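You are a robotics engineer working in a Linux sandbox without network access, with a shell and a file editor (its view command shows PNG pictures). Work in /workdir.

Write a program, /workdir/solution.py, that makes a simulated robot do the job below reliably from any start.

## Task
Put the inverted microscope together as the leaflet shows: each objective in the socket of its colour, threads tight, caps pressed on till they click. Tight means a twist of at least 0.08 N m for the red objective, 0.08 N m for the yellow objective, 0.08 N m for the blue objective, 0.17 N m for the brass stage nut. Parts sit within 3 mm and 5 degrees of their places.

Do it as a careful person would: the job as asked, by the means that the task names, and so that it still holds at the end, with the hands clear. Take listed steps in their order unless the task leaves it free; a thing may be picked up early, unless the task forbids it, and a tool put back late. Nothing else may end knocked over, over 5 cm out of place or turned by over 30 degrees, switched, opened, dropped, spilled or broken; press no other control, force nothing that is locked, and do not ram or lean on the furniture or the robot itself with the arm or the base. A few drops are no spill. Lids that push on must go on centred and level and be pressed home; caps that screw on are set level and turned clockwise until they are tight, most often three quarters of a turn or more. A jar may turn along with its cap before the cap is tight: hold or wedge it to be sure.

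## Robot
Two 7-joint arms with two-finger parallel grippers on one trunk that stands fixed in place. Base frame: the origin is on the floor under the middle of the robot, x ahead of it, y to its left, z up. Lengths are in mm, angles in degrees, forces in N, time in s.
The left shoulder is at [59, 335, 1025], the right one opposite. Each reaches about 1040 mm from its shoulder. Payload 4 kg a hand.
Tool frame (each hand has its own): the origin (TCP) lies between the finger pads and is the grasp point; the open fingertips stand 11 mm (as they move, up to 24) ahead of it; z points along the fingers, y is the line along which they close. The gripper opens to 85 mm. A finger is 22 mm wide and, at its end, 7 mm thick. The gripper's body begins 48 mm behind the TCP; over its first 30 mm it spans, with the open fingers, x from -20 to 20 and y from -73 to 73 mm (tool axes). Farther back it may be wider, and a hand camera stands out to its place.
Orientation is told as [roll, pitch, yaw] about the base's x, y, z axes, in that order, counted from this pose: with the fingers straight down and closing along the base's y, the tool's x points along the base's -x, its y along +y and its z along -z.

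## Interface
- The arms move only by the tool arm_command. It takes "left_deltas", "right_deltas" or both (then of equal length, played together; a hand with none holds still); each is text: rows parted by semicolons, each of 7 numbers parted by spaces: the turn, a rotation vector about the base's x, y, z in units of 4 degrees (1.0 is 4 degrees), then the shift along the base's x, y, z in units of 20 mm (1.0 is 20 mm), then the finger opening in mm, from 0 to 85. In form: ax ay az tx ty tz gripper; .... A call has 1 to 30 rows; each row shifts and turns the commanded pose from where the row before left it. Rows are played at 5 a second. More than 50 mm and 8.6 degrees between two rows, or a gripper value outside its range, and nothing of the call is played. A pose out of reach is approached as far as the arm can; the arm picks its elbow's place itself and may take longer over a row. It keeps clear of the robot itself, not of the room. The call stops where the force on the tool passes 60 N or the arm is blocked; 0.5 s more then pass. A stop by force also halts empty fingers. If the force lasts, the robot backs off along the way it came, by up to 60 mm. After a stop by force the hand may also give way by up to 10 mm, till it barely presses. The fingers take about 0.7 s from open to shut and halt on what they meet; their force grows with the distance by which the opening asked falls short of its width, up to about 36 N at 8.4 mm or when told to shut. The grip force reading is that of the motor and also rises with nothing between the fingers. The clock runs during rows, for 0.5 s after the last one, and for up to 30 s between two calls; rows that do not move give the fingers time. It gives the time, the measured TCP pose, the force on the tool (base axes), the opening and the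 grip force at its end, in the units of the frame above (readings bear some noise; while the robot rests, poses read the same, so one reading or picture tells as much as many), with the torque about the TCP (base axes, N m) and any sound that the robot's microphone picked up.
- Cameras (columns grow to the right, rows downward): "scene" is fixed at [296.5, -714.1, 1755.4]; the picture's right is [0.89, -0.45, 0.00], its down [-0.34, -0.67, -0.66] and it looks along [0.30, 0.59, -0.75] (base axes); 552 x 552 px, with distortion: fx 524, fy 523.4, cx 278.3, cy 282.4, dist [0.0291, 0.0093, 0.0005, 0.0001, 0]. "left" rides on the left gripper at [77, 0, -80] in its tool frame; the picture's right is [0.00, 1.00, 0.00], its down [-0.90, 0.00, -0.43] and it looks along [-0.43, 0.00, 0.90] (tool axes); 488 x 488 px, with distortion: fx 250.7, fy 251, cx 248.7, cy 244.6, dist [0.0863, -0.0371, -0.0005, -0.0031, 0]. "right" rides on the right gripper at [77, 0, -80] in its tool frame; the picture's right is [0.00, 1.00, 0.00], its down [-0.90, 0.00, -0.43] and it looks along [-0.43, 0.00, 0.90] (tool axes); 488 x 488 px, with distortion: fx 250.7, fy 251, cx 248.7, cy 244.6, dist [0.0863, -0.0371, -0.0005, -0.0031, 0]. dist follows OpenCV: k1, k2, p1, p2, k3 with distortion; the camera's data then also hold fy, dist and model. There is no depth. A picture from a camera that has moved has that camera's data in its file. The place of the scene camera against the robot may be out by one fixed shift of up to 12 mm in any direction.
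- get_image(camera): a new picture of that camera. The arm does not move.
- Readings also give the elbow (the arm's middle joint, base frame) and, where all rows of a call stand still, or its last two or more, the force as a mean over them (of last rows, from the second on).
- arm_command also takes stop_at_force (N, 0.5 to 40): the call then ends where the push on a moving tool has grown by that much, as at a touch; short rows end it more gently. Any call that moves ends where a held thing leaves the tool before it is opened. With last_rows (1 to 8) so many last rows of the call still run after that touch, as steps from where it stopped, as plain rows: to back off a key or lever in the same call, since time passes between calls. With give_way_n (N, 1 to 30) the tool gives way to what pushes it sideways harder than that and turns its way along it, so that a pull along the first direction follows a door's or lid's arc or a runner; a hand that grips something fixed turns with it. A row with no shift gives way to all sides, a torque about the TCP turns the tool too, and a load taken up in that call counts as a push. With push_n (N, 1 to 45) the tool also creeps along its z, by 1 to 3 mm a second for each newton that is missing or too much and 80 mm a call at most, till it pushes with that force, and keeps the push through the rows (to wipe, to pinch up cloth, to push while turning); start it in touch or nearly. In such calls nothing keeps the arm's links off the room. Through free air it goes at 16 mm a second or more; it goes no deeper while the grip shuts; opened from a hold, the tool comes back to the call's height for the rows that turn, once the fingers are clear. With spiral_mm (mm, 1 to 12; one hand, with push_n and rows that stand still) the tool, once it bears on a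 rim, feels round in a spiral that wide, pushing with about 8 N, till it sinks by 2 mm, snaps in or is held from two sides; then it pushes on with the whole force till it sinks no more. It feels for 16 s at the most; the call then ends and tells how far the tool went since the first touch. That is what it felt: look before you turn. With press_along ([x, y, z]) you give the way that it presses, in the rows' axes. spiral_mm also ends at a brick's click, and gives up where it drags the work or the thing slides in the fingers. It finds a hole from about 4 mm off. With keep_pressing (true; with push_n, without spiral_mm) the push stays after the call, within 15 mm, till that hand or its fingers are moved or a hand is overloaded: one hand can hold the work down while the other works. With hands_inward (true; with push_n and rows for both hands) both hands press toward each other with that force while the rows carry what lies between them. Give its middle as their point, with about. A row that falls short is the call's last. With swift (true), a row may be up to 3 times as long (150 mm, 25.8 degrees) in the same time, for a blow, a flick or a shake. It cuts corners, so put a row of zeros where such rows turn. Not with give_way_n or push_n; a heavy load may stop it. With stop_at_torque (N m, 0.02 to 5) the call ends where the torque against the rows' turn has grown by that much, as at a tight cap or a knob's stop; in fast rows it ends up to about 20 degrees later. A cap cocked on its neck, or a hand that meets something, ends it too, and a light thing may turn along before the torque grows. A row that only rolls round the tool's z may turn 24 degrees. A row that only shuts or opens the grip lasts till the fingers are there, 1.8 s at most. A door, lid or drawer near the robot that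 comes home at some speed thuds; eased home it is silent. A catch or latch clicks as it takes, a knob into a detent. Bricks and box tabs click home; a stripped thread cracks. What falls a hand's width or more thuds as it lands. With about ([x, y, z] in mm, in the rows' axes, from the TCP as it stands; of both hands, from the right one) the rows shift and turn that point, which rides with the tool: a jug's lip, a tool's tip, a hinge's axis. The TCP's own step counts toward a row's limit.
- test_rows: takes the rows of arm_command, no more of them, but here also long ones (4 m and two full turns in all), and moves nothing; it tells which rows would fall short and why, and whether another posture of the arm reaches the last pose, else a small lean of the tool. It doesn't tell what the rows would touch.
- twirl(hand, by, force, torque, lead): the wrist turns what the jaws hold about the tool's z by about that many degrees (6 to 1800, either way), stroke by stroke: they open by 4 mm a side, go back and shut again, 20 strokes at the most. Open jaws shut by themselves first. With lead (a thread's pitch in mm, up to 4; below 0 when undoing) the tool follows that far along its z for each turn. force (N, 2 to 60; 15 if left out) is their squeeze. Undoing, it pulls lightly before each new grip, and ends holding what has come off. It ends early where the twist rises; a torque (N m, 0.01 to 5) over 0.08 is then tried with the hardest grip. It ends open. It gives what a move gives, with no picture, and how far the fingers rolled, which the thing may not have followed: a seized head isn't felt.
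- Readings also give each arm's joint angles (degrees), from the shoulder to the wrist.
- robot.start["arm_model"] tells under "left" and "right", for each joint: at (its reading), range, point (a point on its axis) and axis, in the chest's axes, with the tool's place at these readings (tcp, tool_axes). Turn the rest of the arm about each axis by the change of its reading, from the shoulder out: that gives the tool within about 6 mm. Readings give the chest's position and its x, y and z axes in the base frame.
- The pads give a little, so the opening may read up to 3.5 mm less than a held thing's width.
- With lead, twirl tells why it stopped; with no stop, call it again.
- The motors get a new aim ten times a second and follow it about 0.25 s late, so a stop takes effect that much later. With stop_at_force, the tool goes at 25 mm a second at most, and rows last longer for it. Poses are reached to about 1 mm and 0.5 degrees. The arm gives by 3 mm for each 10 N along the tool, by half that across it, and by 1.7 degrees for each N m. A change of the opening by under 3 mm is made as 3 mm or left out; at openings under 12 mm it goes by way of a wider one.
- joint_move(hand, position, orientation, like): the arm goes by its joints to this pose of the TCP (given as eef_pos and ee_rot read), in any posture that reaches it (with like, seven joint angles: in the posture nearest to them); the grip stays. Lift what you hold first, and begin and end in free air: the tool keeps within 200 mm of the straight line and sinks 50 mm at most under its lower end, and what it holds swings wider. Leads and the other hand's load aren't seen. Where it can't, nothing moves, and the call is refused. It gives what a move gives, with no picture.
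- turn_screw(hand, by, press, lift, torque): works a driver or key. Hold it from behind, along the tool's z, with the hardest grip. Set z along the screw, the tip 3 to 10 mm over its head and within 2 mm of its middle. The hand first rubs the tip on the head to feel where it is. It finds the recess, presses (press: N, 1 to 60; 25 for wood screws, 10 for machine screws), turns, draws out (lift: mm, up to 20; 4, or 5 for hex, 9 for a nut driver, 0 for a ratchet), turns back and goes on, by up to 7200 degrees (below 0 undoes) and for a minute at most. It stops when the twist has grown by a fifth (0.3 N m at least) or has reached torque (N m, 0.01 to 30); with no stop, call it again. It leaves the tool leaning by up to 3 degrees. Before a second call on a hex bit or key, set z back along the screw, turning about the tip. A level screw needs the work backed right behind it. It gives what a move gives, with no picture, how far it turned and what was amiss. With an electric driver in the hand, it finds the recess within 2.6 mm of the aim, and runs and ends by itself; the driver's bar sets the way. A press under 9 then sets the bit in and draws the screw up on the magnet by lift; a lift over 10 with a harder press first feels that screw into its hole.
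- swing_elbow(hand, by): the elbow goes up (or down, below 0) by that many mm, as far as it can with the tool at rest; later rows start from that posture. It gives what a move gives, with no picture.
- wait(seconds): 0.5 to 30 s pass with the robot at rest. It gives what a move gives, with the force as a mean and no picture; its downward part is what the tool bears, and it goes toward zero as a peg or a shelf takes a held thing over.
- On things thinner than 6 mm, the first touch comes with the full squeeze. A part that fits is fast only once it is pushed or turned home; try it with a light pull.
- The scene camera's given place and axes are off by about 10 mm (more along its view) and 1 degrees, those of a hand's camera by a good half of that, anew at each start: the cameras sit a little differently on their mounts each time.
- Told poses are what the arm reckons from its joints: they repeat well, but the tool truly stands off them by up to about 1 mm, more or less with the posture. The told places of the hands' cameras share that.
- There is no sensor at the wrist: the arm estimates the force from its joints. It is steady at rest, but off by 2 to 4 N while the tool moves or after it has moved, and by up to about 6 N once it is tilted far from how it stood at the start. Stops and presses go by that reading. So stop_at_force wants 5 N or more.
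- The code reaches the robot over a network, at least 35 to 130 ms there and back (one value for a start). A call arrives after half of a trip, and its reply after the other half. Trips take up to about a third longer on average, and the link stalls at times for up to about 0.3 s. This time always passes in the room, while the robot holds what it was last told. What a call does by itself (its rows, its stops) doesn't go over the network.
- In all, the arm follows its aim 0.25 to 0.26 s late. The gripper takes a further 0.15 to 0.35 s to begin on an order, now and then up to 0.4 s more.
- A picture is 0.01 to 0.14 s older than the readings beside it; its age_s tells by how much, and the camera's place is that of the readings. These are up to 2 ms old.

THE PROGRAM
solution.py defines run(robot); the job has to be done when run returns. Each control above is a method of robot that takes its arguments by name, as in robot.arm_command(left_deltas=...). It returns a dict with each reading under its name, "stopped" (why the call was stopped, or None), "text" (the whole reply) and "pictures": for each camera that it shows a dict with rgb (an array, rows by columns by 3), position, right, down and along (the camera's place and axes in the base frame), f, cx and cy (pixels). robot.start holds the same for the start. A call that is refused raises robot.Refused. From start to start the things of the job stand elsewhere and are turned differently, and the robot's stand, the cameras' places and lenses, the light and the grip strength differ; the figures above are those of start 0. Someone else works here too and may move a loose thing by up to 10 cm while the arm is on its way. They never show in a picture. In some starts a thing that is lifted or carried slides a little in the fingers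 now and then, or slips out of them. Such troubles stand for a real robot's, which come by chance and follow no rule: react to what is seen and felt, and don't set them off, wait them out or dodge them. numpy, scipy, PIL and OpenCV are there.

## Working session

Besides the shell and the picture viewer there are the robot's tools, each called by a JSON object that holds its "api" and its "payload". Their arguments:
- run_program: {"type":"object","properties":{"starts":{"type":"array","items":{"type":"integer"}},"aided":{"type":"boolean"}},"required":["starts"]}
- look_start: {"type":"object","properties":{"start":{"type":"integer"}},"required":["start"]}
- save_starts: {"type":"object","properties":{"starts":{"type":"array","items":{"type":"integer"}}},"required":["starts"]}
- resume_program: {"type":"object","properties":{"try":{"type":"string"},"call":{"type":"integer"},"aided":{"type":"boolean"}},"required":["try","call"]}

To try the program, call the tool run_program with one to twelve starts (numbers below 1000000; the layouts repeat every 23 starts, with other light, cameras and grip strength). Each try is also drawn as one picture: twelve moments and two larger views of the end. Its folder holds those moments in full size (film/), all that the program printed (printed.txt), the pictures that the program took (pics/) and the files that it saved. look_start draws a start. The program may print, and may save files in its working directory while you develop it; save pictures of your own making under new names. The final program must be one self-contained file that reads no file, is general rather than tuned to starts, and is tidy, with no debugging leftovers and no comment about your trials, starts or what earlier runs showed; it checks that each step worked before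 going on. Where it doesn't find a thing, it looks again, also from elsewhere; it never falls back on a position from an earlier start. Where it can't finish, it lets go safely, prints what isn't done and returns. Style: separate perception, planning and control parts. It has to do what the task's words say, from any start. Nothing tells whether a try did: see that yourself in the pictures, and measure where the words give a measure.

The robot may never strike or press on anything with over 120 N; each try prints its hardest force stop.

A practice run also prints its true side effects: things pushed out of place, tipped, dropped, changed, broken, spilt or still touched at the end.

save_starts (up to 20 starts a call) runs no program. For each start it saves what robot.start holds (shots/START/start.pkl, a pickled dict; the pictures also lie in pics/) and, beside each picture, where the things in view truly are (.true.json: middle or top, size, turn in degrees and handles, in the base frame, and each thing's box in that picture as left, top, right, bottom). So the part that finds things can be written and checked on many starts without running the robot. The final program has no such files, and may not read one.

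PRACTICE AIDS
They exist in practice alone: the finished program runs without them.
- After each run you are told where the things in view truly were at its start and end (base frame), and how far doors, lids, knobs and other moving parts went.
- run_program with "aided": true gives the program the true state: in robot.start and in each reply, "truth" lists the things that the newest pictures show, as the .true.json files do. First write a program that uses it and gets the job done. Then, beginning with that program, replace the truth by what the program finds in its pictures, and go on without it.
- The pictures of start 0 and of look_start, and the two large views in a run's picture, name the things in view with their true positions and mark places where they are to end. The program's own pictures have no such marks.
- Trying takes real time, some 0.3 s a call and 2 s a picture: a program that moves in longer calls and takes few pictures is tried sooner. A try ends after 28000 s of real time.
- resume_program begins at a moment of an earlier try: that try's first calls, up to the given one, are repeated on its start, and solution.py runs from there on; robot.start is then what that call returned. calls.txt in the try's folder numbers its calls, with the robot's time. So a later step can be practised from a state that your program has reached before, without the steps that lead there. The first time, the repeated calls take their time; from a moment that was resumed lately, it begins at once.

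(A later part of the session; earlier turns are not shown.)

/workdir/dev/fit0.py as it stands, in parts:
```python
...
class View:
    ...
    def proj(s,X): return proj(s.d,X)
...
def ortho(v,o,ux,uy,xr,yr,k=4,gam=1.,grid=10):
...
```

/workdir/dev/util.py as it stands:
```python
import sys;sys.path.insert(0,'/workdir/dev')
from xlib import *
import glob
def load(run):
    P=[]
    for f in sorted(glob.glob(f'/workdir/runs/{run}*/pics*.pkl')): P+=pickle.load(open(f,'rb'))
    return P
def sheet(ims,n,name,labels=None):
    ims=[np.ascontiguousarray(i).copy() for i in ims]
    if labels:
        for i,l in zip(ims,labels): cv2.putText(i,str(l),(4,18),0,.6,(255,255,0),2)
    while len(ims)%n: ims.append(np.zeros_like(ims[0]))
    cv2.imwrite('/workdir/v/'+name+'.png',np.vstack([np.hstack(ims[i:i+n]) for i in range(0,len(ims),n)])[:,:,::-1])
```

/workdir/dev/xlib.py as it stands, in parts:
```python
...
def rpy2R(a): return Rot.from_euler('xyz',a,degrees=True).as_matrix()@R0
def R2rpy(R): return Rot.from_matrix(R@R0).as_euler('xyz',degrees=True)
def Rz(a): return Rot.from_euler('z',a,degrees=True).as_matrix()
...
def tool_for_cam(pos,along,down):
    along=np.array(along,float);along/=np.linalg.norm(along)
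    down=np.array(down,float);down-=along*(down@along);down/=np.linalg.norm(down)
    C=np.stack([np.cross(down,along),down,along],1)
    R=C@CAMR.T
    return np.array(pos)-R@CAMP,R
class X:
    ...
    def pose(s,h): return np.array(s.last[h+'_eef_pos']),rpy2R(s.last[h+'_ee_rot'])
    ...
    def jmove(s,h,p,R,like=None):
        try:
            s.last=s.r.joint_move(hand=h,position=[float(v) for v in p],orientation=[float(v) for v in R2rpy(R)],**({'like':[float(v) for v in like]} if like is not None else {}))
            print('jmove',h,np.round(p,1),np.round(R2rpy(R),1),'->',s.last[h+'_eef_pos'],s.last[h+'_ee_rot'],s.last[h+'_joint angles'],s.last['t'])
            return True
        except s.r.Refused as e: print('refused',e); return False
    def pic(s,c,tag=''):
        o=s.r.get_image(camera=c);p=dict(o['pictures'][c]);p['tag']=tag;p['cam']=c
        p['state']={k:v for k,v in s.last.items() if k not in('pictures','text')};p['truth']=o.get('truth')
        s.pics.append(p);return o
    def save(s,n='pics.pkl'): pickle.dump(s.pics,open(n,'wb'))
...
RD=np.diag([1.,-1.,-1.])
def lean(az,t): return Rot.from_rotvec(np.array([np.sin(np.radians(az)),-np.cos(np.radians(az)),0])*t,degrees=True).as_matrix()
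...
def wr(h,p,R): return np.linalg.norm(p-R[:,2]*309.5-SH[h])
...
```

View /workdir/v/a.png

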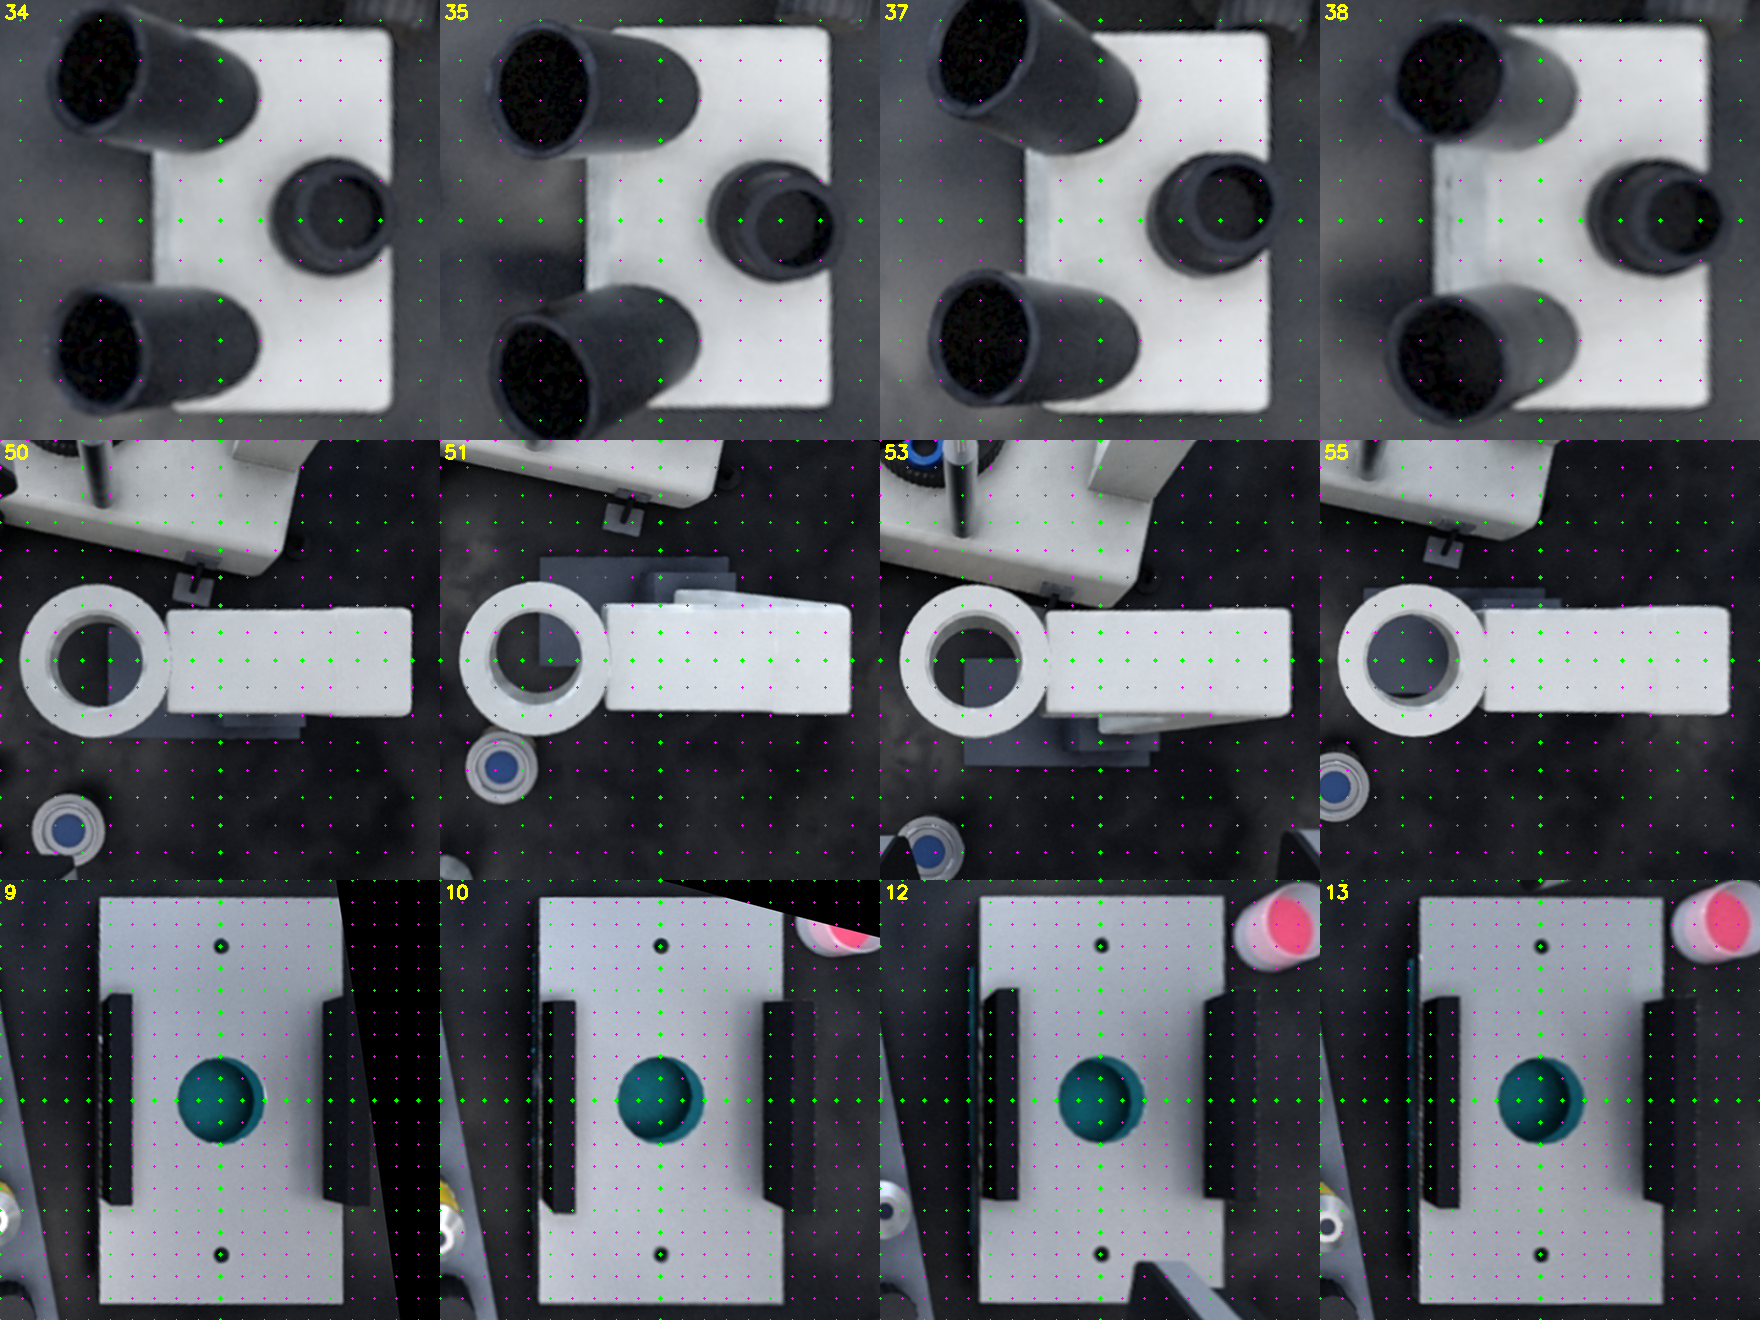

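```bash
cd /workdir
cat >> dev/xlib.py <<'EOF'
def tip(w): return 11+57.15*(np.sqrt(1-(-.096+w/114.3)**2)-.763)
def TR(psi,t): return lean(psi,t)@Rz(psi)@RD
class Y(X):
    def show(s,h,tag=''):
        L=s.last;ex={k:v for k,v in L.items() if not k.startswith(('left','right','chest')) and k not in('text','t','truth','pictures') and v is not None}
        print(tag,L['t'],L[h+'_eef_pos'],L[h+'_ee_rot'],'F',L[h+'_ft_force'],'T',L[h+'_wrist_torque'],'w',L[h+'_gripper_width'],L[h+'_finger_force'],ex or '')
    def rows(s,h,rows,tag=None,**kw):
        txt=';'.join(' '.join('%.4f'%v for v in [*(np.array(r[:3])/4),*(np.array(r[3:6])/20),s.grip[h]]) for r in rows)
        s.last=s.r.arm_command(**{h+'_deltas':txt},**kw)
        if tag: s.show(h,tag)
    def move(s,h,p,R=None,g=None,step=45,tag=None,**kw):
        p0,Ra=s.pose(h); R=Ra if R is None else R
        if g is not None: s.grip[h]=g
        rv=Rot.from_matrix(R@Ra.T).as_rotvec(degrees=True);d=np.array(p)-p0
        n=int(max(1,np.ceil(np.linalg.norm(d)/step),np.ceil(np.linalg.norm(rv)/8)));row=[*(rv/n),*(d/n)]
        while n>0:
            k=min(n,30);n-=k;s.rows(h,[row]*k,**kw)
            if s.last['stopped']: s.show(h,'STOP');return
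        if tag: s.show(h,tag)
    def wait(s,h,t=.5,tag='wait'):
        s.last=s.r.wait(seconds=t);s.show(h,tag)
    def jaw(s,h,g,tag='jaw'):
        s.grip[h]=g;s.rows(h,[[0]*6],tag)
EOF
cat > dev/e3.py <<'EOF'
def run(robot):
    x=Y(robot);h='left'
    for a,sg in (('left',1),('right',-1)):
        x.jmove(a,[450,sg*400,1200],lean(0,20)@RD,like=[0,5,0,70,0,80,0])
    o=np.array([570.9,271.2,906.5]);R=TR(-5,12)
    p=o+[0,0,11]-R[:,2]*24+R[:,0]*1.5;print(p,R2rpy(R))
    x.move(h,p+[0,0,60],R,g=40,tag='above')
    for i in range(3): x.wait(h)
    for i in range(3): x.rows(h,[[0]*6],'zero')
    for i in range(5): x.rows(h,[[0,0,0,.3,0,0]],'+x.3')
    for i in range(5): x.rows(h,[[0,0,0,0,-.3,0]],'-y.3')
    for i in range(3): x.move(h,p+[0,0,60],R,tag='corr')
    x.pic(h)
    x.move(h,p,R,step=15,tag='down');x.move(h,p,R,tag='corr');x.pic(h)
    x.jaw(h,0);x.wait(h);x.pic(h)
    x.move(h,p+[0,0,40],R,step=10,tag='up');x.pic(h)
    x.move(h,[500,60,1200],TR(-90,12))
    x.move('right',*tool_for_cam([500,-110,1160],[0,1,.1],[0,0,1]) if 0 else tool_for_cam([500,-110,1160],[0,1,.1],[-1,0,0]));x.pic('right')
    x.move(h,[500,60,1200],TR(0,12));x.pic('right')
    x.move('right',*tool_for_cam([640,-190,1120],[0.05,1,-.6],[-1,0,0]))
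    s=np.array([658.6,29.1,975.7]);Q=Rz(-22);R=Q@R;p=s+Q@(p-o);print(p,R2rpy(R))
    x.move(h,p+[0,0,90],R);x.move(h,p+[0,0,4],R,step=15,tag='hover');x.move(h,p+[0,0,4],R,tag='corr');x.pic(h);x.pic('right')
    for i in range(12):
        x.rows(h,[[0,0,0,0,0,-1]],'dn')
        if x.last['left_ft_force'][2]>8:break
    x.rows(h,[[0]*6],'zero');x.rows(h,[[0]*6],'zero');x.pic(h);x.pic('right')
    for i in range(8):
        x.rows(h,[[0,0,-5,0,0,0]]*2,'turn',about=[float(v) for v in s-p])
    x.pic(h);x.pic('right');print(x.last['text'])
    x.save()
EOF
cat dev/xlib.py dev/e3.py > solution.py
```

```text
(no output)
```

{"api": "run_program", "payload": {"starts": [0], "aided": true}}

```text
start 0: the program ran to its end; ended at 71 s after 65 calls; force stops 1, the hardest at 75 N; side effects: inv red is still touched; picture: runs/005_start0/film.png
truly, at the start (base frame, mm): stage plate middle [681.0, 239.0, 925.0], turned -106.0 degrees; blue dish ring middle [758.0, 406.0, 908.0], turned -99.0 degrees; pink culture dish middle [802.0, 294.0, 906.0], turned -91.0 degrees; binocular head middle [535.0, -158.0, 941.0], turned -87.0 degrees; eyepiece middle [586.0, -276.0, 926.0], turned -67.0 degrees; eyepiece middle [591.0, -340.0, 926.0], turned -80.0 degrees; lamp pillar middle [734.0, -197.0, 994.0], turned -87.0 degrees; condenser middle [663.0, -305.0, 928.0], turned -88.0 degrees; green filter middle [500.0, -455.0, 906.0], turned -124.0 degrees; red objective middle [571.0, 271.0, 923.0], turned -95.0 degrees; yellow objective middle [567.0, 222.0, 927.0], turned -95.0 degrees; blue objective middle [576.0, 321.0, 931.0], turned -95.0 degrees; black socket stopper middle [562.0, 172.0, 916.0], turned -95.0 degrees; brass stage nut middle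 [581.0, 376.0, 908.0], turned -99.0 degrees; brass stage nut middle [679.0, 421.0, 908.0], turned -106.0 degrees; grey eyecup middle [512.0, -371.0, 908.0], turned -91.0 degrees
truly, at the end (base frame, mm): stage plate middle [681.0, 239.0, 925.0], turned -106.0 degrees; blue dish ring middle [758.0, 406.0, 908.0], turned -99.0 degrees; pink culture dish middle [802.0, 294.0, 906.0], turned -91.0 degrees; binocular head middle [535.0, -158.0, 941.0], turned -87.0 degrees; eyepiece middle [586.0, -276.0, 926.0], turned -67.0 degrees; eyepiece middle [591.0, -340.0, 926.0], turned -80.0 degrees; lamp pillar middle [734.0, -197.0, 994.0], turned -87.0 degrees; condenser middle [663.0, -305.0, 928.0], turned -88.0 degrees; green filter middle [500.0, -455.0, 906.0], turned -124.0 degrees; red objective middle [659.0, 29.0, 991.0], turned 178.0 degrees; yellow objective middle [567.0, 222.0, 927.0], turned -95.0 degrees; blue objective middle [576.0, 321.0, 931.0], turned -95.0 degrees; black socket stopper middle [562.0, 172.0, 916.0], turned -95.0 degrees; brass stage nut middle [581.0, 376.0, 908.0], turned -99.0 degrees; brass stage nut middle [679.0, 421.0, 908.0], turned -106.0 degrees; grey eyecup middle [512.0, -371.0, 908.0], turned -91.0 degrees
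, 153.0] F [-0.1, 2.4, 6.9] T [0.08, -0.04, 0.15] w 22.3 35.5 
dn 61.6 [655.4, 30.8, 1011.2] [-0.4, 12.1, 153.0] F [-0.2, 2.5, 8.2] T [0.07, -0.03, 0.16] w 22.3 36.1 
zero 62.3 [655.4, 30.8, 1011.2] [-0.4, 12.1, 153.0] F [-0.3, 2.4, 8.3] T [0.07, -0.04, 0.15] w 22.3 36.1 
zero 63.1 [655.4, 30.8, 1011.2] [-0.4, 12.2, 153.0] F [-0.4, 2.6, 8.2] T [0.06, -0.07, 0.15] w 22.3 35.6 
turn 64.2 [655.9, 31.7, 1011.3] [-0.4, 12.5, 143.3] F [1.1, 2.2, 6.9] T [0.09, 0.25, 0.18] w 22.3 36.2 
turn 65.2 [656.4, 32.1, 1011.3] [-0.4, 12.3, 133.4] F [-1.7, 2.7, 6.2] T [0.08, -0.18, 0.09] w 22.3 35.3 
turn 66.1 [656.8, 32.4, 1011.2] [-0.4, 12.3, 123.0] F [-1.8, 3.1, 7.4] T [0.07, -0.28, 0.15] w 22.3 35.7 
turn 67.1 [657.3, 32.8, 1011.2] [-0.5, 12.3, 113.0] F [0.9, 3.3, 6.7] T [-0.08, 0.18, 0.12] w 22.3 36.3 
turn 68.0 [656.5, 34.6, 1010.8] [-2.1, 14.8, 107.1] F [-14.0, 5.9, 1.7] T [-1.07, -2.66, 2.98] w 22.8 36.1 
turn 69.2 [655.6, 40.1, 1011.3] [-2.3, 13.9, 103.4] F [-3.5, 2.6, 1.6] T [0.13, 0.03, 0.05] w 22.8 36.0 {'stopped': 'stopped in row 2 (left hand): the force on the tool passed its limit at 75 N (the readings are from after the stop); the commanded pose is now the measured one', 'stops so far': '1, the hardest at 75 N', 'stopped in row 2 (left hand)': 'the force on the tool passed its limit at 75 N (the readings are from after the stop); the commanded pose is now the measured one'}
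turn 70.2 [655.5, 41.6, 1010.1] [-4.3, 16.6, 98.5] F [-7.7, -0.5, -8.8] T [-1.47, -2.23, 3.5] w 23.3 35.8 {'stops so far': '1, the hardest at 75 N'}
turn 71.2 [663.8, 55.7, 1012.7] [-2.8, 12.8, 84.4] F [0.4, 18.3, 3.4] T [0.02, -0.37, 0.27] w 0.0 25.9 {'stops so far': '1, the hardest at 75 N'}
t: 71.2
left_eef_pos: [663.8, 55.7, 1012.7]
left_ee_rot: [-2.8, 12.8, 84.4]
left_ft_force: [0.4, 18.3, 3.4]
left_wrist_torque: [0.02, -0.37, 0.27]
left_gripper_width: 0.0
left_finger_force: 25.9
left_joint angles: [10.9, 50.8, -26.9, 38.8, 9.8, 86.0, 67.9]
left_elbow: [380.2, 274.8, 1292.9]
right_eef_pos: [608.7, -96.9, 1065.5]
right_ee_rot: [-62.2, 13.9, 155.7]
right_ft_force: [-4.0, 1.6, -1.0]
right_wrist_torque: [0.31, -0.27, -0.23]
right_gripper_width: 85.2
right_finger_force: 0.1
right_joint angles: [5.9, 23.2, 8.8, 107.9, -88.6, 53.5, 48.1]
right_elbow: [227.0, -317.9, 1411.0]
left joints allow a turn about the tool's z of: [120.0, -260.0]
chest position: [0.2, 0.6, 1024.7]
chest axes: [[1.0, 0.0001, -0.0001], [-0.0001, 1.0, -0.0005], [0.0001, 0.0005, 1.0]]
stops so far: 1, the hardest at 75 N
```

```bash
cd /workdir; head -42 runs/005_start0/printed.txt | tail -40| cut -c1-170; cd dev; python3 -c "
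from util import *
P=load('005')
I=[0,2,3,4,5,6,7,9]
sheet([(255*(P[i]['rgb']/255.)**.7).astype('uint8') for i in I],4,'a',I)
"
```

```text
[567.3907456  271.50701998 941.28740995] [  0.  12. 175.]
above 17.2 [568.2, 271.3, 1001.4] [-0.2, 11.9, 175.1] F [0.8, -1.1, 0.3] T [0.0, 0.05, 0.04] w 40.1 0.1 
wait 18.2 [567.8, 271.2, 1001.2] [0.0, 12.0, 175.1] F [0.2, -1.1, 0.5] T [0.08, -0.04, 0.0] w 40.1 0.1 
wait 19.3 [567.8, 271.2, 1001.2] [0.0, 12.0, 175.1] F [0.2, -1.1, 0.5] T [0.09, -0.06, 0.0] w 40.1 0.1 
wait 20.4 [567.8, 271.2, 1001.2] [0.0, 12.0, 175.1] F [0.3, -1.1, 0.4] T [0.09, -0.05, 0.0] w 40.1 0.1 
zero 21.1 [567.8, 271.2, 1001.2] [0.0, 12.0, 175.1] F [0.3, -1.1, 0.3] T [0.09, -0.04, 0.0] w 40.1 0.0 
zero 21.9 [567.8, 271.2, 1001.2] [0.0, 12.0, 175.1] F [0.2, -1.0, 0.5] T [0.06, -0.05, 0.0] w 40.1 0.2 
zero 22.7 [567.8, 271.2, 1001.2] [0.0, 12.0, 175.1] F [0.3, -1.1, 0.5] T [0.09, -0.04, 0.0] w 40.1 0.1 
+x.3 23.4 [567.8, 271.2, 1001.2] [0.0, 12.0, 175.1] F [0.3, -1.3, 0.5] T [0.1, -0.03, 0.01] w 40.1 0.0 
+x.3 24.2 [567.8, 271.2, 1001.2] [0.0, 12.0, 175.1] F [0.2, -1.1, 0.4] T [0.08, -0.06, -0.01] w 40.1 0.1 
+x.3 24.9 [568.6, 271.7, 1001.2] [0.0, 12.0, 175.2] F [0.5, -0.5, 0.3] T [0.07, 0.13, -0.07] w 39.6 0.0 
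+x.3 25.7 [568.4, 271.5, 1001.6] [0.0, 12.0, 175.1] F [0.7, -0.5, 0.2] T [0.07, 0.14, -0.07] w 39.6 0.1 
+x.3 26.5 [568.5, 271.5, 1001.6] [0.0, 12.0, 175.1] F [0.9, -0.5, 0.3] T [0.08, 0.17, -0.06] w 39.6 0.0 
-y.3 27.2 [568.5, 271.4, 1001.5] [0.0, 12.0, 175.1] F [0.8, -0.5, 0.2] T [0.08, 0.16, -0.06] w 39.6 0.1 
-y.3 28.0 [569.3, 270.8, 1001.3] [0.0, 12.0, 175.1] F [-0.6, 0.3, -0.3] T [-0.16, -0.05, -0.02] w 39.6 0.1 
-y.3 28.8 [569.2, 270.8, 1001.3] [0.0, 12.0, 175.1] F [-0.5, 0.3, -0.3] T [-0.15, -0.03, -0.03] w 39.6 0.0 
-y.3 29.5 [569.2, 270.8, 1001.3] [0.0, 12.0, 175.1] F [-0.6, 0.4, -0.4] T [-0.19, -0.04, -0.03] w 39.6 0.1 
-y.3 30.3 [568.8, 270.1, 1001.5] [0.0, 12.0, 175.1] F [-0.2, -0.4, 0.0] T [-0.09, 0.0, 0.03] w 39.6 0.0 
corr 31.1 [567.7, 271.5, 1001.6] [0.0, 12.0, 175.1] F [1.3, -1.7, 0.7] T [0.17, 0.19, 0.1] w 40.1 0.0 
corr 31.8 [567.8, 271.4, 1001.3] [0.0, 12.0, 175.1] F [1.2, -1.7, 0.5] T [0.18, 0.17, 0.09] w 39.6 0.0 
corr 32.6 [567.0, 271.8, 1001.3] [0.0, 12.0, 174.6] F [1.4, -1.1, -0.2] T [0.14, 0.2, 0.07] w 39.6 0.0 
down 34.2 [567.7, 270.8, 940.6] [0.0, 12.0, 175.1] F [0.4, -1.1, 0.2] T [0.01, 0.07, 0.17] w 39.6 0.2 
corr 35.0 [566.8, 271.9, 941.9] [0.0, 12.0, 175.2] F [0.7, -1.1, 0.2] T [0.01, 0.08, 0.11] w 40.1 0.2 
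jaw 36.4 [566.8, 271.7, 941.9] [0.0, 12.0, 175.2] F [0.9, -1.1, 0.2] T [-0.04, 0.14, 0.13] w 22.8 36.0 
wait 37.5 [566.8, 271.8, 941.9] [0.0, 12.0, 175.2] F [0.9, -1.1, 0.2] T [-0.05, 0.13, 0.12] w 22.8 35.9 
up 38.9 [567.5, 271.4, 980.7] [0.0, 12.0, 175.2] F [-0.3, -0.4, 0.1] T [0.03, -0.09, 0.07] w 22.8 35.3 
[ 655.46128769   30.6992538  1010.48740995] [  0.  12. 153.]
hover 53.8 [655.3, 31.5, 1015.1] [0.3, 11.9, 153.1] F [-0.6, -0.9, 0.3] T [0.13, -0.01, 0.08] w 22.8 36.1 
corr 54.5 [655.7, 29.6, 1013.9] [-0.2, 11.9, 152.9] F [-0.2, -0.7, 0.6] T [0.05, -0.07, 0.02] w 22.8 35.9 
dn 55.5 [655.8, 29.6, 1012.8] [-0.2, 11.9, 152.9] F [-0.5, -0.5, 0.4] T [0.0, -0.08, 0.14] w 22.8 35.4 
dn 56.2 [655.6, 30.7, 1011.2] [-0.4, 11.8, 152.9] F [-1.2, 1.6, 0.5] T [0.08, -0.12, 0.11] w 22.3 35.8 
dn 57.0 [655.5, 30.7, 1011.2] [-0.4, 11.9, 152.9] F [0.4, 1.7, 0.8] T [0.09, -0.1, 0.14] w 22.3 36.3 
dn 57.7 [655.5, 30.7, 1011.2] [-0.4, 11.9, 153.0] F [0.3, 2.1, 2.3] T [0.09, -0.08, 0.15] w 22.3 35.8 
dn 58.5 [655.5, 30.7, 1011.2] [-0.4, 11.9, 153.0] F [0.1, 2.2, 3.5] T [0.1, -0.09, 0.15] w 22.3 35.9 
dn 59.3 [655.5, 30.7, 1011.2] [-0.4, 12.0, 153.0] F [0.1, 2.2, 4.7] T [0.1, -0.05, 0.15] w 22.3 36.1 
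dn 60.0 [655.5, 30.7, 1011.2] [-0.4, 12.0, 153.0] F [-0.1, 2.4, 5.8] T [0.07, -0.06, 0.15] w 22.3 36.2 
dn 60.8 [655.4, 30.8, 1011.2] [-0.4, 12.1, 153.0] F [-0.1, 2.4, 6.9] T [0.08, -0.04, 0.15] w 22.3 35.5 
dn 61.6 [655.4, 30.8, 1011.2] [-0.4, 12.1, 153.0] F [-0.2, 2.5, 8.2] T [0.07, -0.03, 0.16] w 22.3 36.1 
zero 62.3 [655.4, 30.8, 1011.2] [-0.4, 12.1, 153.0] F [-0.3, 2.4, 8.3] T [0.07, -0.04, 0.15] w 22.3 36.1 
zero 63.1 [655.4, 30.8, 1011.2] [-0.4, 12.2, 153.0] F [-0.4, 2.6, 8.2] T [0.06, -0.07, 0.15] w 22.3 35.6 
```

View /workdir/v/a.png

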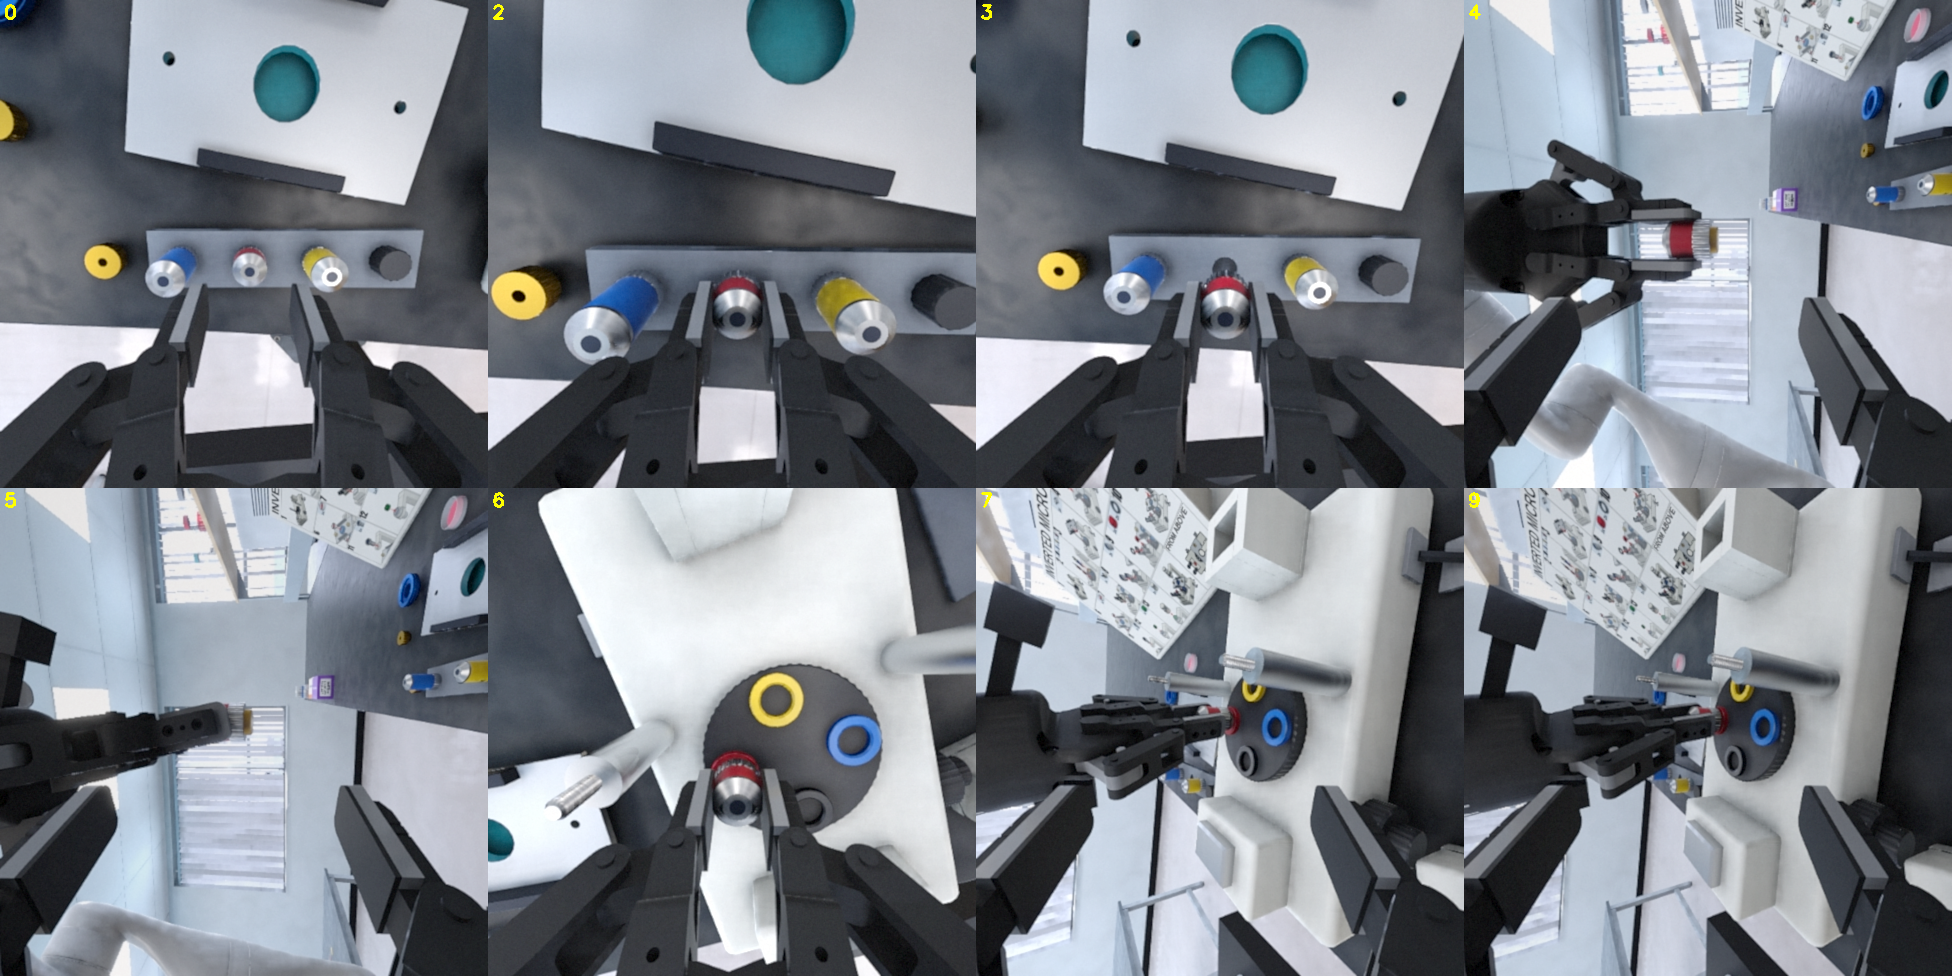

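```bash
cd /workdir/dev; cat > c2.py <<'EOF'
from fit0 import *
P=load('005');M,B=pickle.load(open('m004c.pkl','rb'))
V=[View(p,M.get(p['cam'])) for p in P]
ims=[]
for i,ax in((4,1),(5,0)):
    s=P[i]['state'];R=rpy2R(s['left_ee_rot']);ims.append(ortho(V[i],s['left_eef_pos'],R[:,ax],-R[:,2],(-80,120),(-45,155),4,.5))
ims.append(np.vstack([cv2.resize((255*(P[i]['rgb']/255.)**.7).astype('uint8'),(400,400)) for i in(10,11)]))
cv2.imwrite('../v/a.png',np.hstack(ims)[:,:,::-1])
EOF
python3 c2.py
```

```text
(no output)
```

View /workdir/v/a.png

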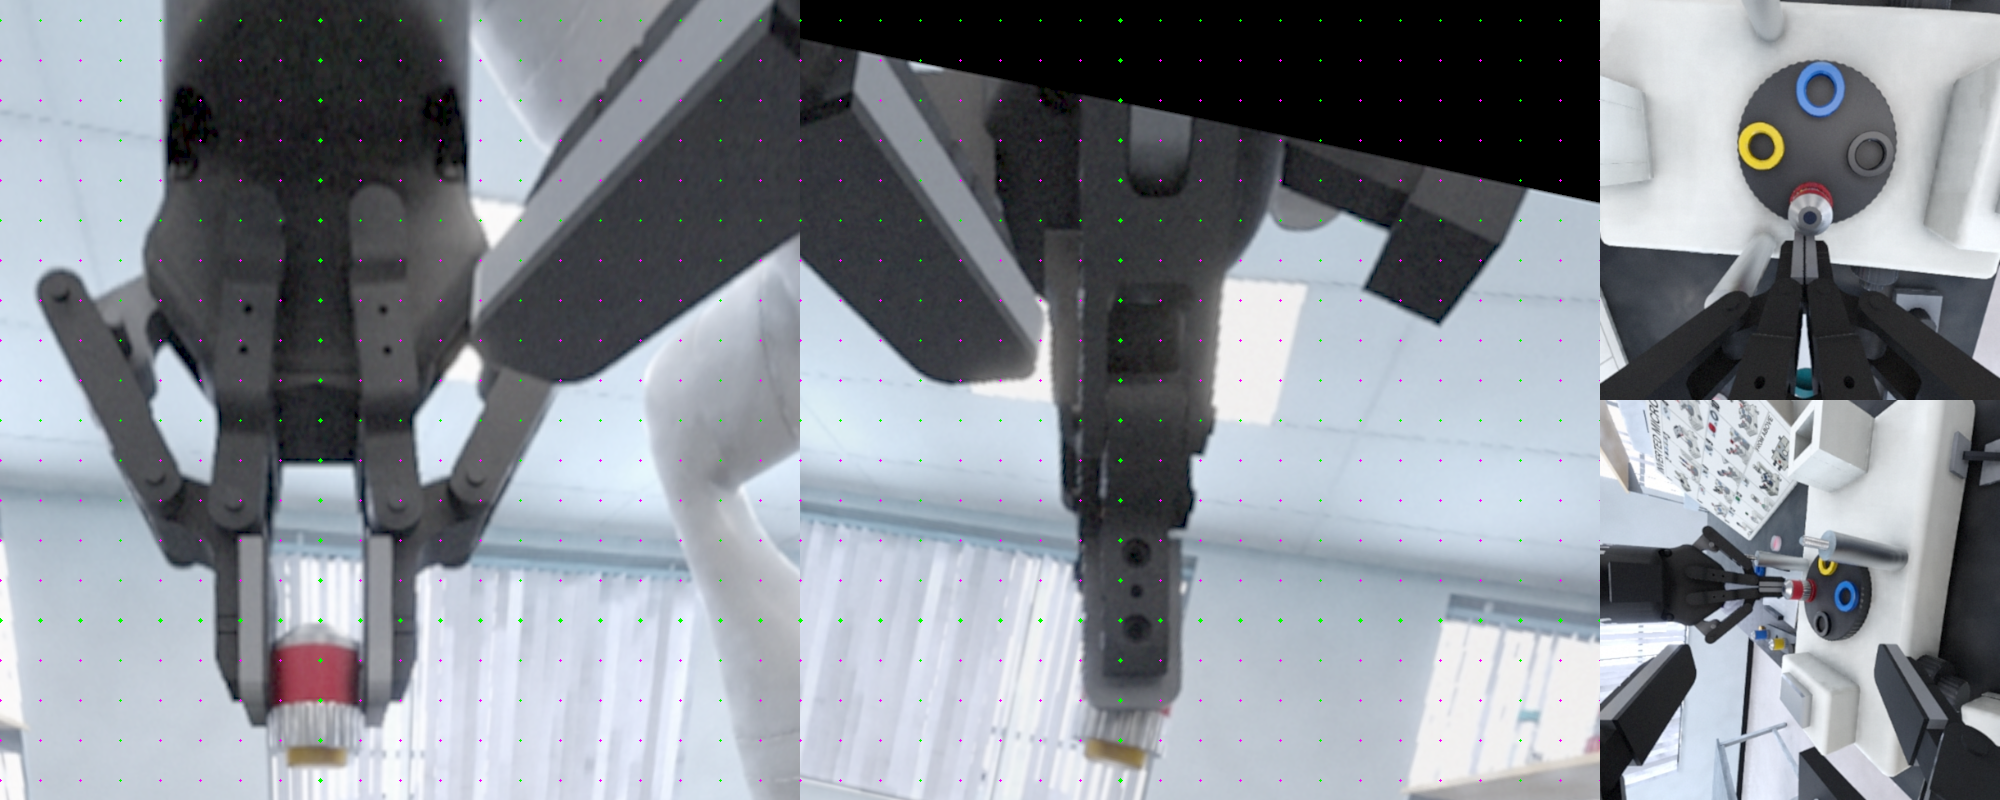

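```bash
cd /workdir/dev
cat > c4.py <<'EOF'
from fit0 import *
import json
out={}
for s in range(20):
    d=pickle.load(open(f'../shots/{s}/start.pkl','rb'));v=View(d['pictures']['scene'])
    xs=np.arange(400,950,2.);ys=np.arange(-400,400,2.);X=np.stack([*np.meshgrid(xs,ys,indexing='ij'),np.full((len(xs),len(ys)),976.)],2)
    im=cv2.remap(v.img,v.proj(X).reshape(len(xs),len(ys),2).astype('f'),None,1);r,g,b=im.transpose(2,0,1)
    a=np.arange(-10,11)*2.;rr=np.hypot(*np.meshgrid(a,a));k=((rr>7)&(rr<14))*1.;k=k/k.sum()-(rr>17)*1./(rr>17).sum()
    S=[cv2.filter2D(np.clip(m,0,80),-1,k) for m in(r-np.maximum(g,b),np.minimum(r,g)-b,b-r)]
    best=(0,)
    for yaw in range(-40,41):
        T=np.min([np.roll(m,tuple(-np.round((Rz(yaw+a)@[16.5,0,0])[:2]).astype(int)),(0,1)) for m,a in zip(S,(90,0,-90))],0)
        if T.max()>best[0]: best=(T.max(),X.reshape(-1,3)[T.argmax()],yaw)
    T={}
    for c in ['scene','left','right']:
        for t in json.load(open(f'../shots/{s}/pics/000_{c}.true.json'))['things']: T[(t['name'],tuple(t['centre']))]=t
    o=best[1]*[1,1,0]+[0,0,900];R=Rz(best[2]);out[s]=(o,best[2],list(T.values()))
    def rch(h,p): return int(wr(h,o+R@p,RD))
    print(s,int(best[0]),o[:2],best[2],'yel',rch('left',[33,0,110]),rch('right',[33,0,110]),'blue',rch('left',[0,-33,115]),'nutL',rch('left',[33,70,160]),'nutR',rch('left',[33,-70,160]),rch('right',[33,-70,160]),'lamp',rch('left',[33,0,300]),rch('right',[33,0,300]),''.join(k[0][0] for k in sorted(T,key=lambda k:k[1][1]) if 'obj' in k[0] or 'stopper' in k[0]))
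pickle.dump(out,open('layouts.pkl','wb'))
for n in sorted({t['name'] for t in out[0][2]}):
    A=np.array([[*(Rz(y).T@(t['centre']-o))[:2],t['yaw']+90-y,*t['centre'][:2]] for o,y,T in out.values() for t in T if t['name']==n]);print(n,A.min(0).round(),A.max(0).round(),{tuple(t['size']) for o,y,T in out.values() for t in T if t['name']==n})
EOF
python3 c4.py
```

```text
0 59 [660.   2.] -12 yel 776 772 blue 759 nutL 782 nutR 817 754 lamp 866 863 byrb
1 53 [654. 110.] -1 yel 729 823 blue 713 nutL 734 nutR 773 807 lamp 824 909 byrb
2 61 [650. 212.] 9 yel 699 883 blue 685 nutL 704 nutR 745 868 lamp 798 963 byrb
3 60 [690.  22.] -8 yel 792 807 blue 775 nutL 796 nutR 834 791 lamp 880 894 byrb
4 58 [644. 150.] 6 yel 708 840 blue 695 nutL 709 nutR 756 827 lamp 805 924 byrb
5 49 [656. 142.] 2 yel 721 843 blue 706 nutL 726 nutR 766 827 lamp 817 927 byrb
6 41 [652. 182.] 2 yel 708 864 blue 690 nutL 717 nutR 750 845 lamp 806 946 byrb
7 57 [646. 152.] 2 yel 710 842 blue 694 nutL 715 nutR 754 825 lamp 807 925 byrb
8 64 [660. 100.] -1 yel 737 823 blue 722 nutL 741 nutR 782 807 lamp 831 908 byrb
9 54 [666. 140.] 2 yel 730 850 blue 715 nutL 735 nutR 775 834 lamp 825 933 byrb
10 66 [642. 220.] 9 yel 691 882 blue 676 nutL 697 nutR 737 867 lamp 791 963 byrb
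11 57 [652. 170.] 6 yel 710 858 blue 696 nutL 713 nutR 756 843 lamp 807 940 byrb
12 62 [668. 214.] 6 yel 715 896 blue 698 nutL 723 nutR 758 879 lamp 812 975 byrb
13 3 [ 492. -400.] 36 yel 900 547 blue 935 nutL 853 nutR 982 616 lamp 978 669 byrb
14 55 [ 600. -294.] -39 yel 911 638 blue 888 nutL 919 nutR 942 626 lamp 988 745 byrb
15 63 [672. -38.] -12 yel 804 766 blue 788 nutL 806 nutR 847 752 lamp 891 857 byrb
16 59 [652. 148.] 2 yel 716 844 blue 700 nutL 721 nutR 760 827 lamp 813 927 byrb
17 63 [666.  76.] -1 yel 750 815 blue 736 nutL 752 nutR 797 801 lamp 843 901 byrb
18 50 [634. 112.] 2 yel 711 810 blue 697 nutL 713 nutR 759 796 lamp 808 897 byrb
19 59 [636. 158.] 2 yel 699 838 blue 684 nutL 706 nutR 744 820 lamp 798 922 byrb
binocular head [-139. -222.  -44.  393. -386.] [346. 279.  26. 649.  37.] {(96.0, 87.0, 81.0)}
black socket stopper [-169.   91.  -23.  432. -131.] [385. 632.  11. 586. 360.] {(23.0, 23.0, 20.0)}
blue dish ring [-54. 381. -44. 501. -28.] [621. 839.  39. 888. 644.] {(52.0, 52.0, 16.0)}
blue objective [-195.  240.  -23.  398.  -24.] [443. 770.  11. 648. 509.] {(24.0, 24.0, 48.0)}
brass stage nut [-185.  303.  -32.  396.   25.] [537. 901.  37. 703. 645.] {(25.0, 25.0, 16.0)}
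condenser [ -34. -364.  -28.  437. -585.] [353. 153.  30. 784. -66.] {(50.0, 50.0, 56.0)}
eyepiece [-113. -402.  -36.  322. -552.] [257. 310.  39. 697.  -2.] {(31.0, 31.0, 52.0)}
green filter [ -89. -489.  -35.  321. -688.] [ 234.   65.   31.  706. -123.] {(32.0, 32.0, 13.0)}
grey eyecup [-161. -436.  -19.  285. -600.] [ 262.  178.   26.  599. -102.] {(35.0, 35.0, 15.0)}
lamp pillar [  34. -237.  -11.  583. -546.] [521. 216.  36. 821.  81.] {(56.0, 144.0, 179.0)}
pink culture dish [  44.  177.  -37.  647. -170.] [653. 635.  38. 824. 527.] {(36.0, 36.0, 13.0)}
red objective [-185.  191.  -23.  409.  -59.] [423. 724.  11. 613. 459.] {(24.0, 24.0, 32.0)}
stage plate [ -63.  193.  -23.  555. -115.] [560. 664.  11. 714. 466.] {(184.0, 110.0, 22.0)}
yellow objective [-176.  141.  -23.  421.  -95.] [405. 678.  11. 588. 409.] {(24.0, 24.0, 41.0)}
```

```bash
cd /workdir/dev; python3 -c "
from fit0 import *
out=pickle.load(open('layouts.pkl','rb'))
print([(t['name'],t['centre'][:2]) for t in out[13][2]][:8])
del out[13]
for n in sorted({t['name'] for t in out[0][2]}):
    A=np.array([[*(Rz(y).T@(t['centre']-o))[:2],t['yaw']+90-y] for o,y,T in out.values() for t in T if t['name']==n]);print(n,A.min(0).round(),A.max(0).round())
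S=[12,13,14,15]
sheet([pickle.load(open(f'../shots/{s}/start.pkl','rb'))['pictures']['scene']['rgb'] for s in S],4,'a',S)
"
```

```text
[('stage plate', [555.0, 466.0]), ('blue dish ring', [501.0, 644.0]), ('pink culture dish', [647.0, 497.0]), ('binocular head', [608.0, 29.0]), ('eyepiece', [513.0, -2.0]), ('eyepiece', [631.0, -154.0]), ('lamp pillar', [786.0, 81.0]), ('condenser', [688.0, -69.0])]
binocular head [-139. -222.  -32.] [   7. -122.   26.]
black socket stopper [-169.   91.  -11.] [-111.  217.   11.]
blue dish ring [-54. 381. -29.] [101. 449.  39.]
blue objective [-195.  240.  -11.] [-112.  368.   11.]
brass stage nut [-185.  303.  -32.] [ -6. 469.  37.]
condenser [ -34. -364.  -28.] [ 113. -247.   30.]
eyepiece [-113. -402.  -36.] [  33. -199.   39.]
green filter [ -89. -489.  -35.] [  55. -333.   31.]
grey eyecup [-161. -436.  -19.] [ -52. -329.   26.]
lamp pillar [  34. -237.  -11.] [ 176. -165.   36.]
pink culture dish [ 44. 177. -34.] [143. 344.  38.]
red objective [-185.  191.  -11.] [-116.  318.   11.]
stage plate [-63. 193. -11.] [  6. 272.  11.]
yellow objective [-176.  141.  -11.] [-113.  267.   11.]
```

View /workdir/v/a.png

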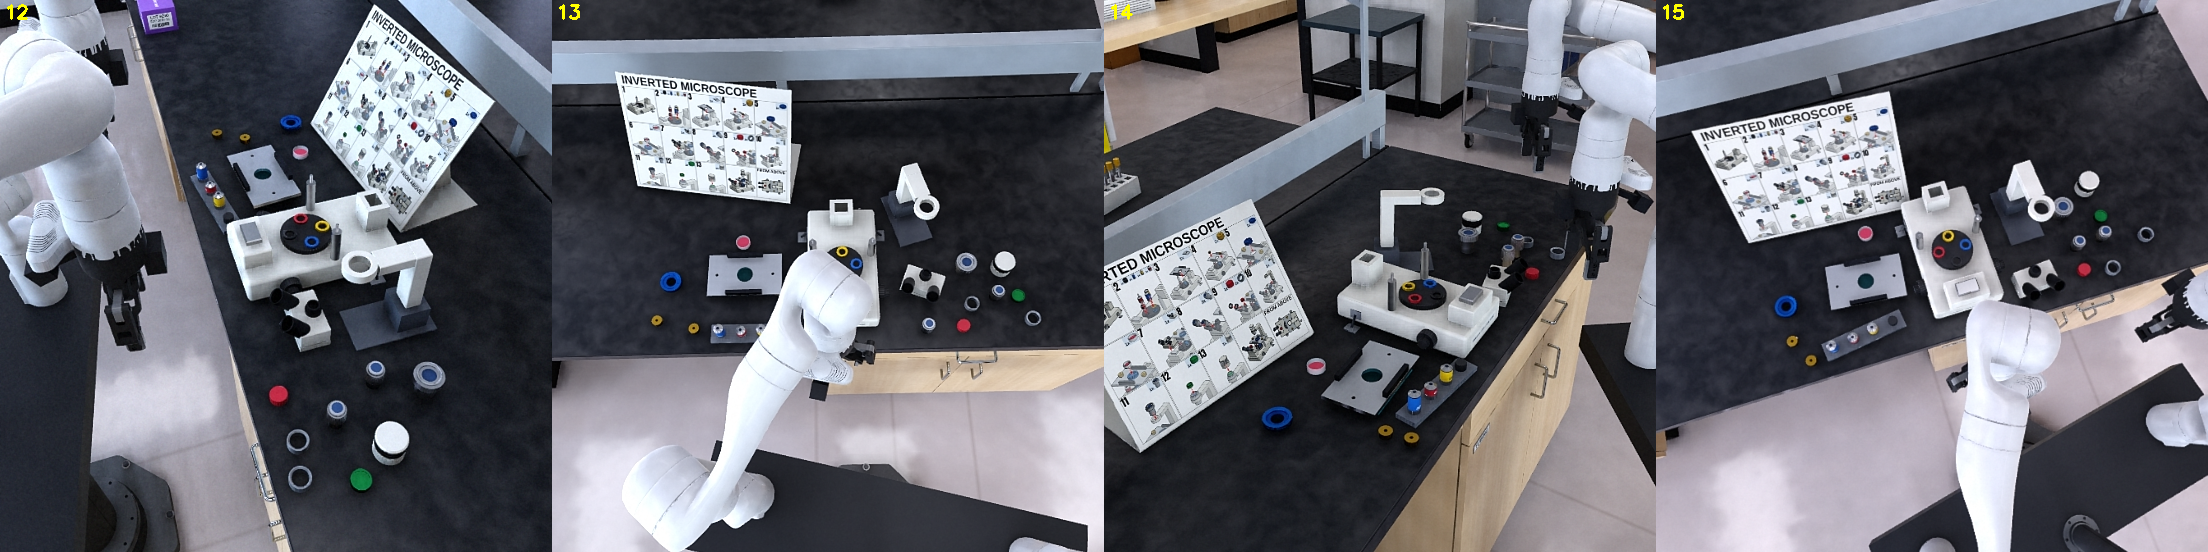

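```bash
cd /workdir
sed -n 48,56p runs/005_start0/calls.txt; cat > dev/e4.py <<'EOF'
def run(robot):
    x=Y(robot);h='left';x.grip[h]=0
    s=np.array([658.6,29.1,975.7]);p,R=x.pose(h)
    x.rows(h,[[0,0,0,0,0,7]],'relax')
    x.move('right',np.array(x.last['right_eef_pos'])+[0,-100,60])
    x.jaw(h,32);x.rows(h,[[0,0,0,0,0,6]],'up');p=p+[0,0,6]
    def turn(a,n,tag,**kw):
        p,R=x.pose(h);x.rows(h,[[0,0,a/n,0,0,0]]*n,tag,about=[float(v) for v in s-p],**kw)
    def tr():
        o=x.pic(h);print([(t['centre'],t['yaw'],t['tilt'],t['foot_top_z']) for t in o['truth'] if t['name']=='red objective'])
    turn(57,8,'back')
    for k in range(8):
        x.jaw(h,19 if k<7 else 0)
        for i in range(4): turn(-20,4,'turn')
        x.jaw(h,32,None);tr();turn(80,10,None)
    x.save()
EOF
cat dev/xlib.py dev/e4.py > solution.py
```

```text
48 59.3 s arm_command
49 60.0 s arm_command
50 60.8 s arm_command
51 61.6 s arm_command
52 62.3 s arm_command
53 63.1 s arm_command
54 63.1 s get_image
55 63.2 s get_image
56 64.2 s arm_command
```

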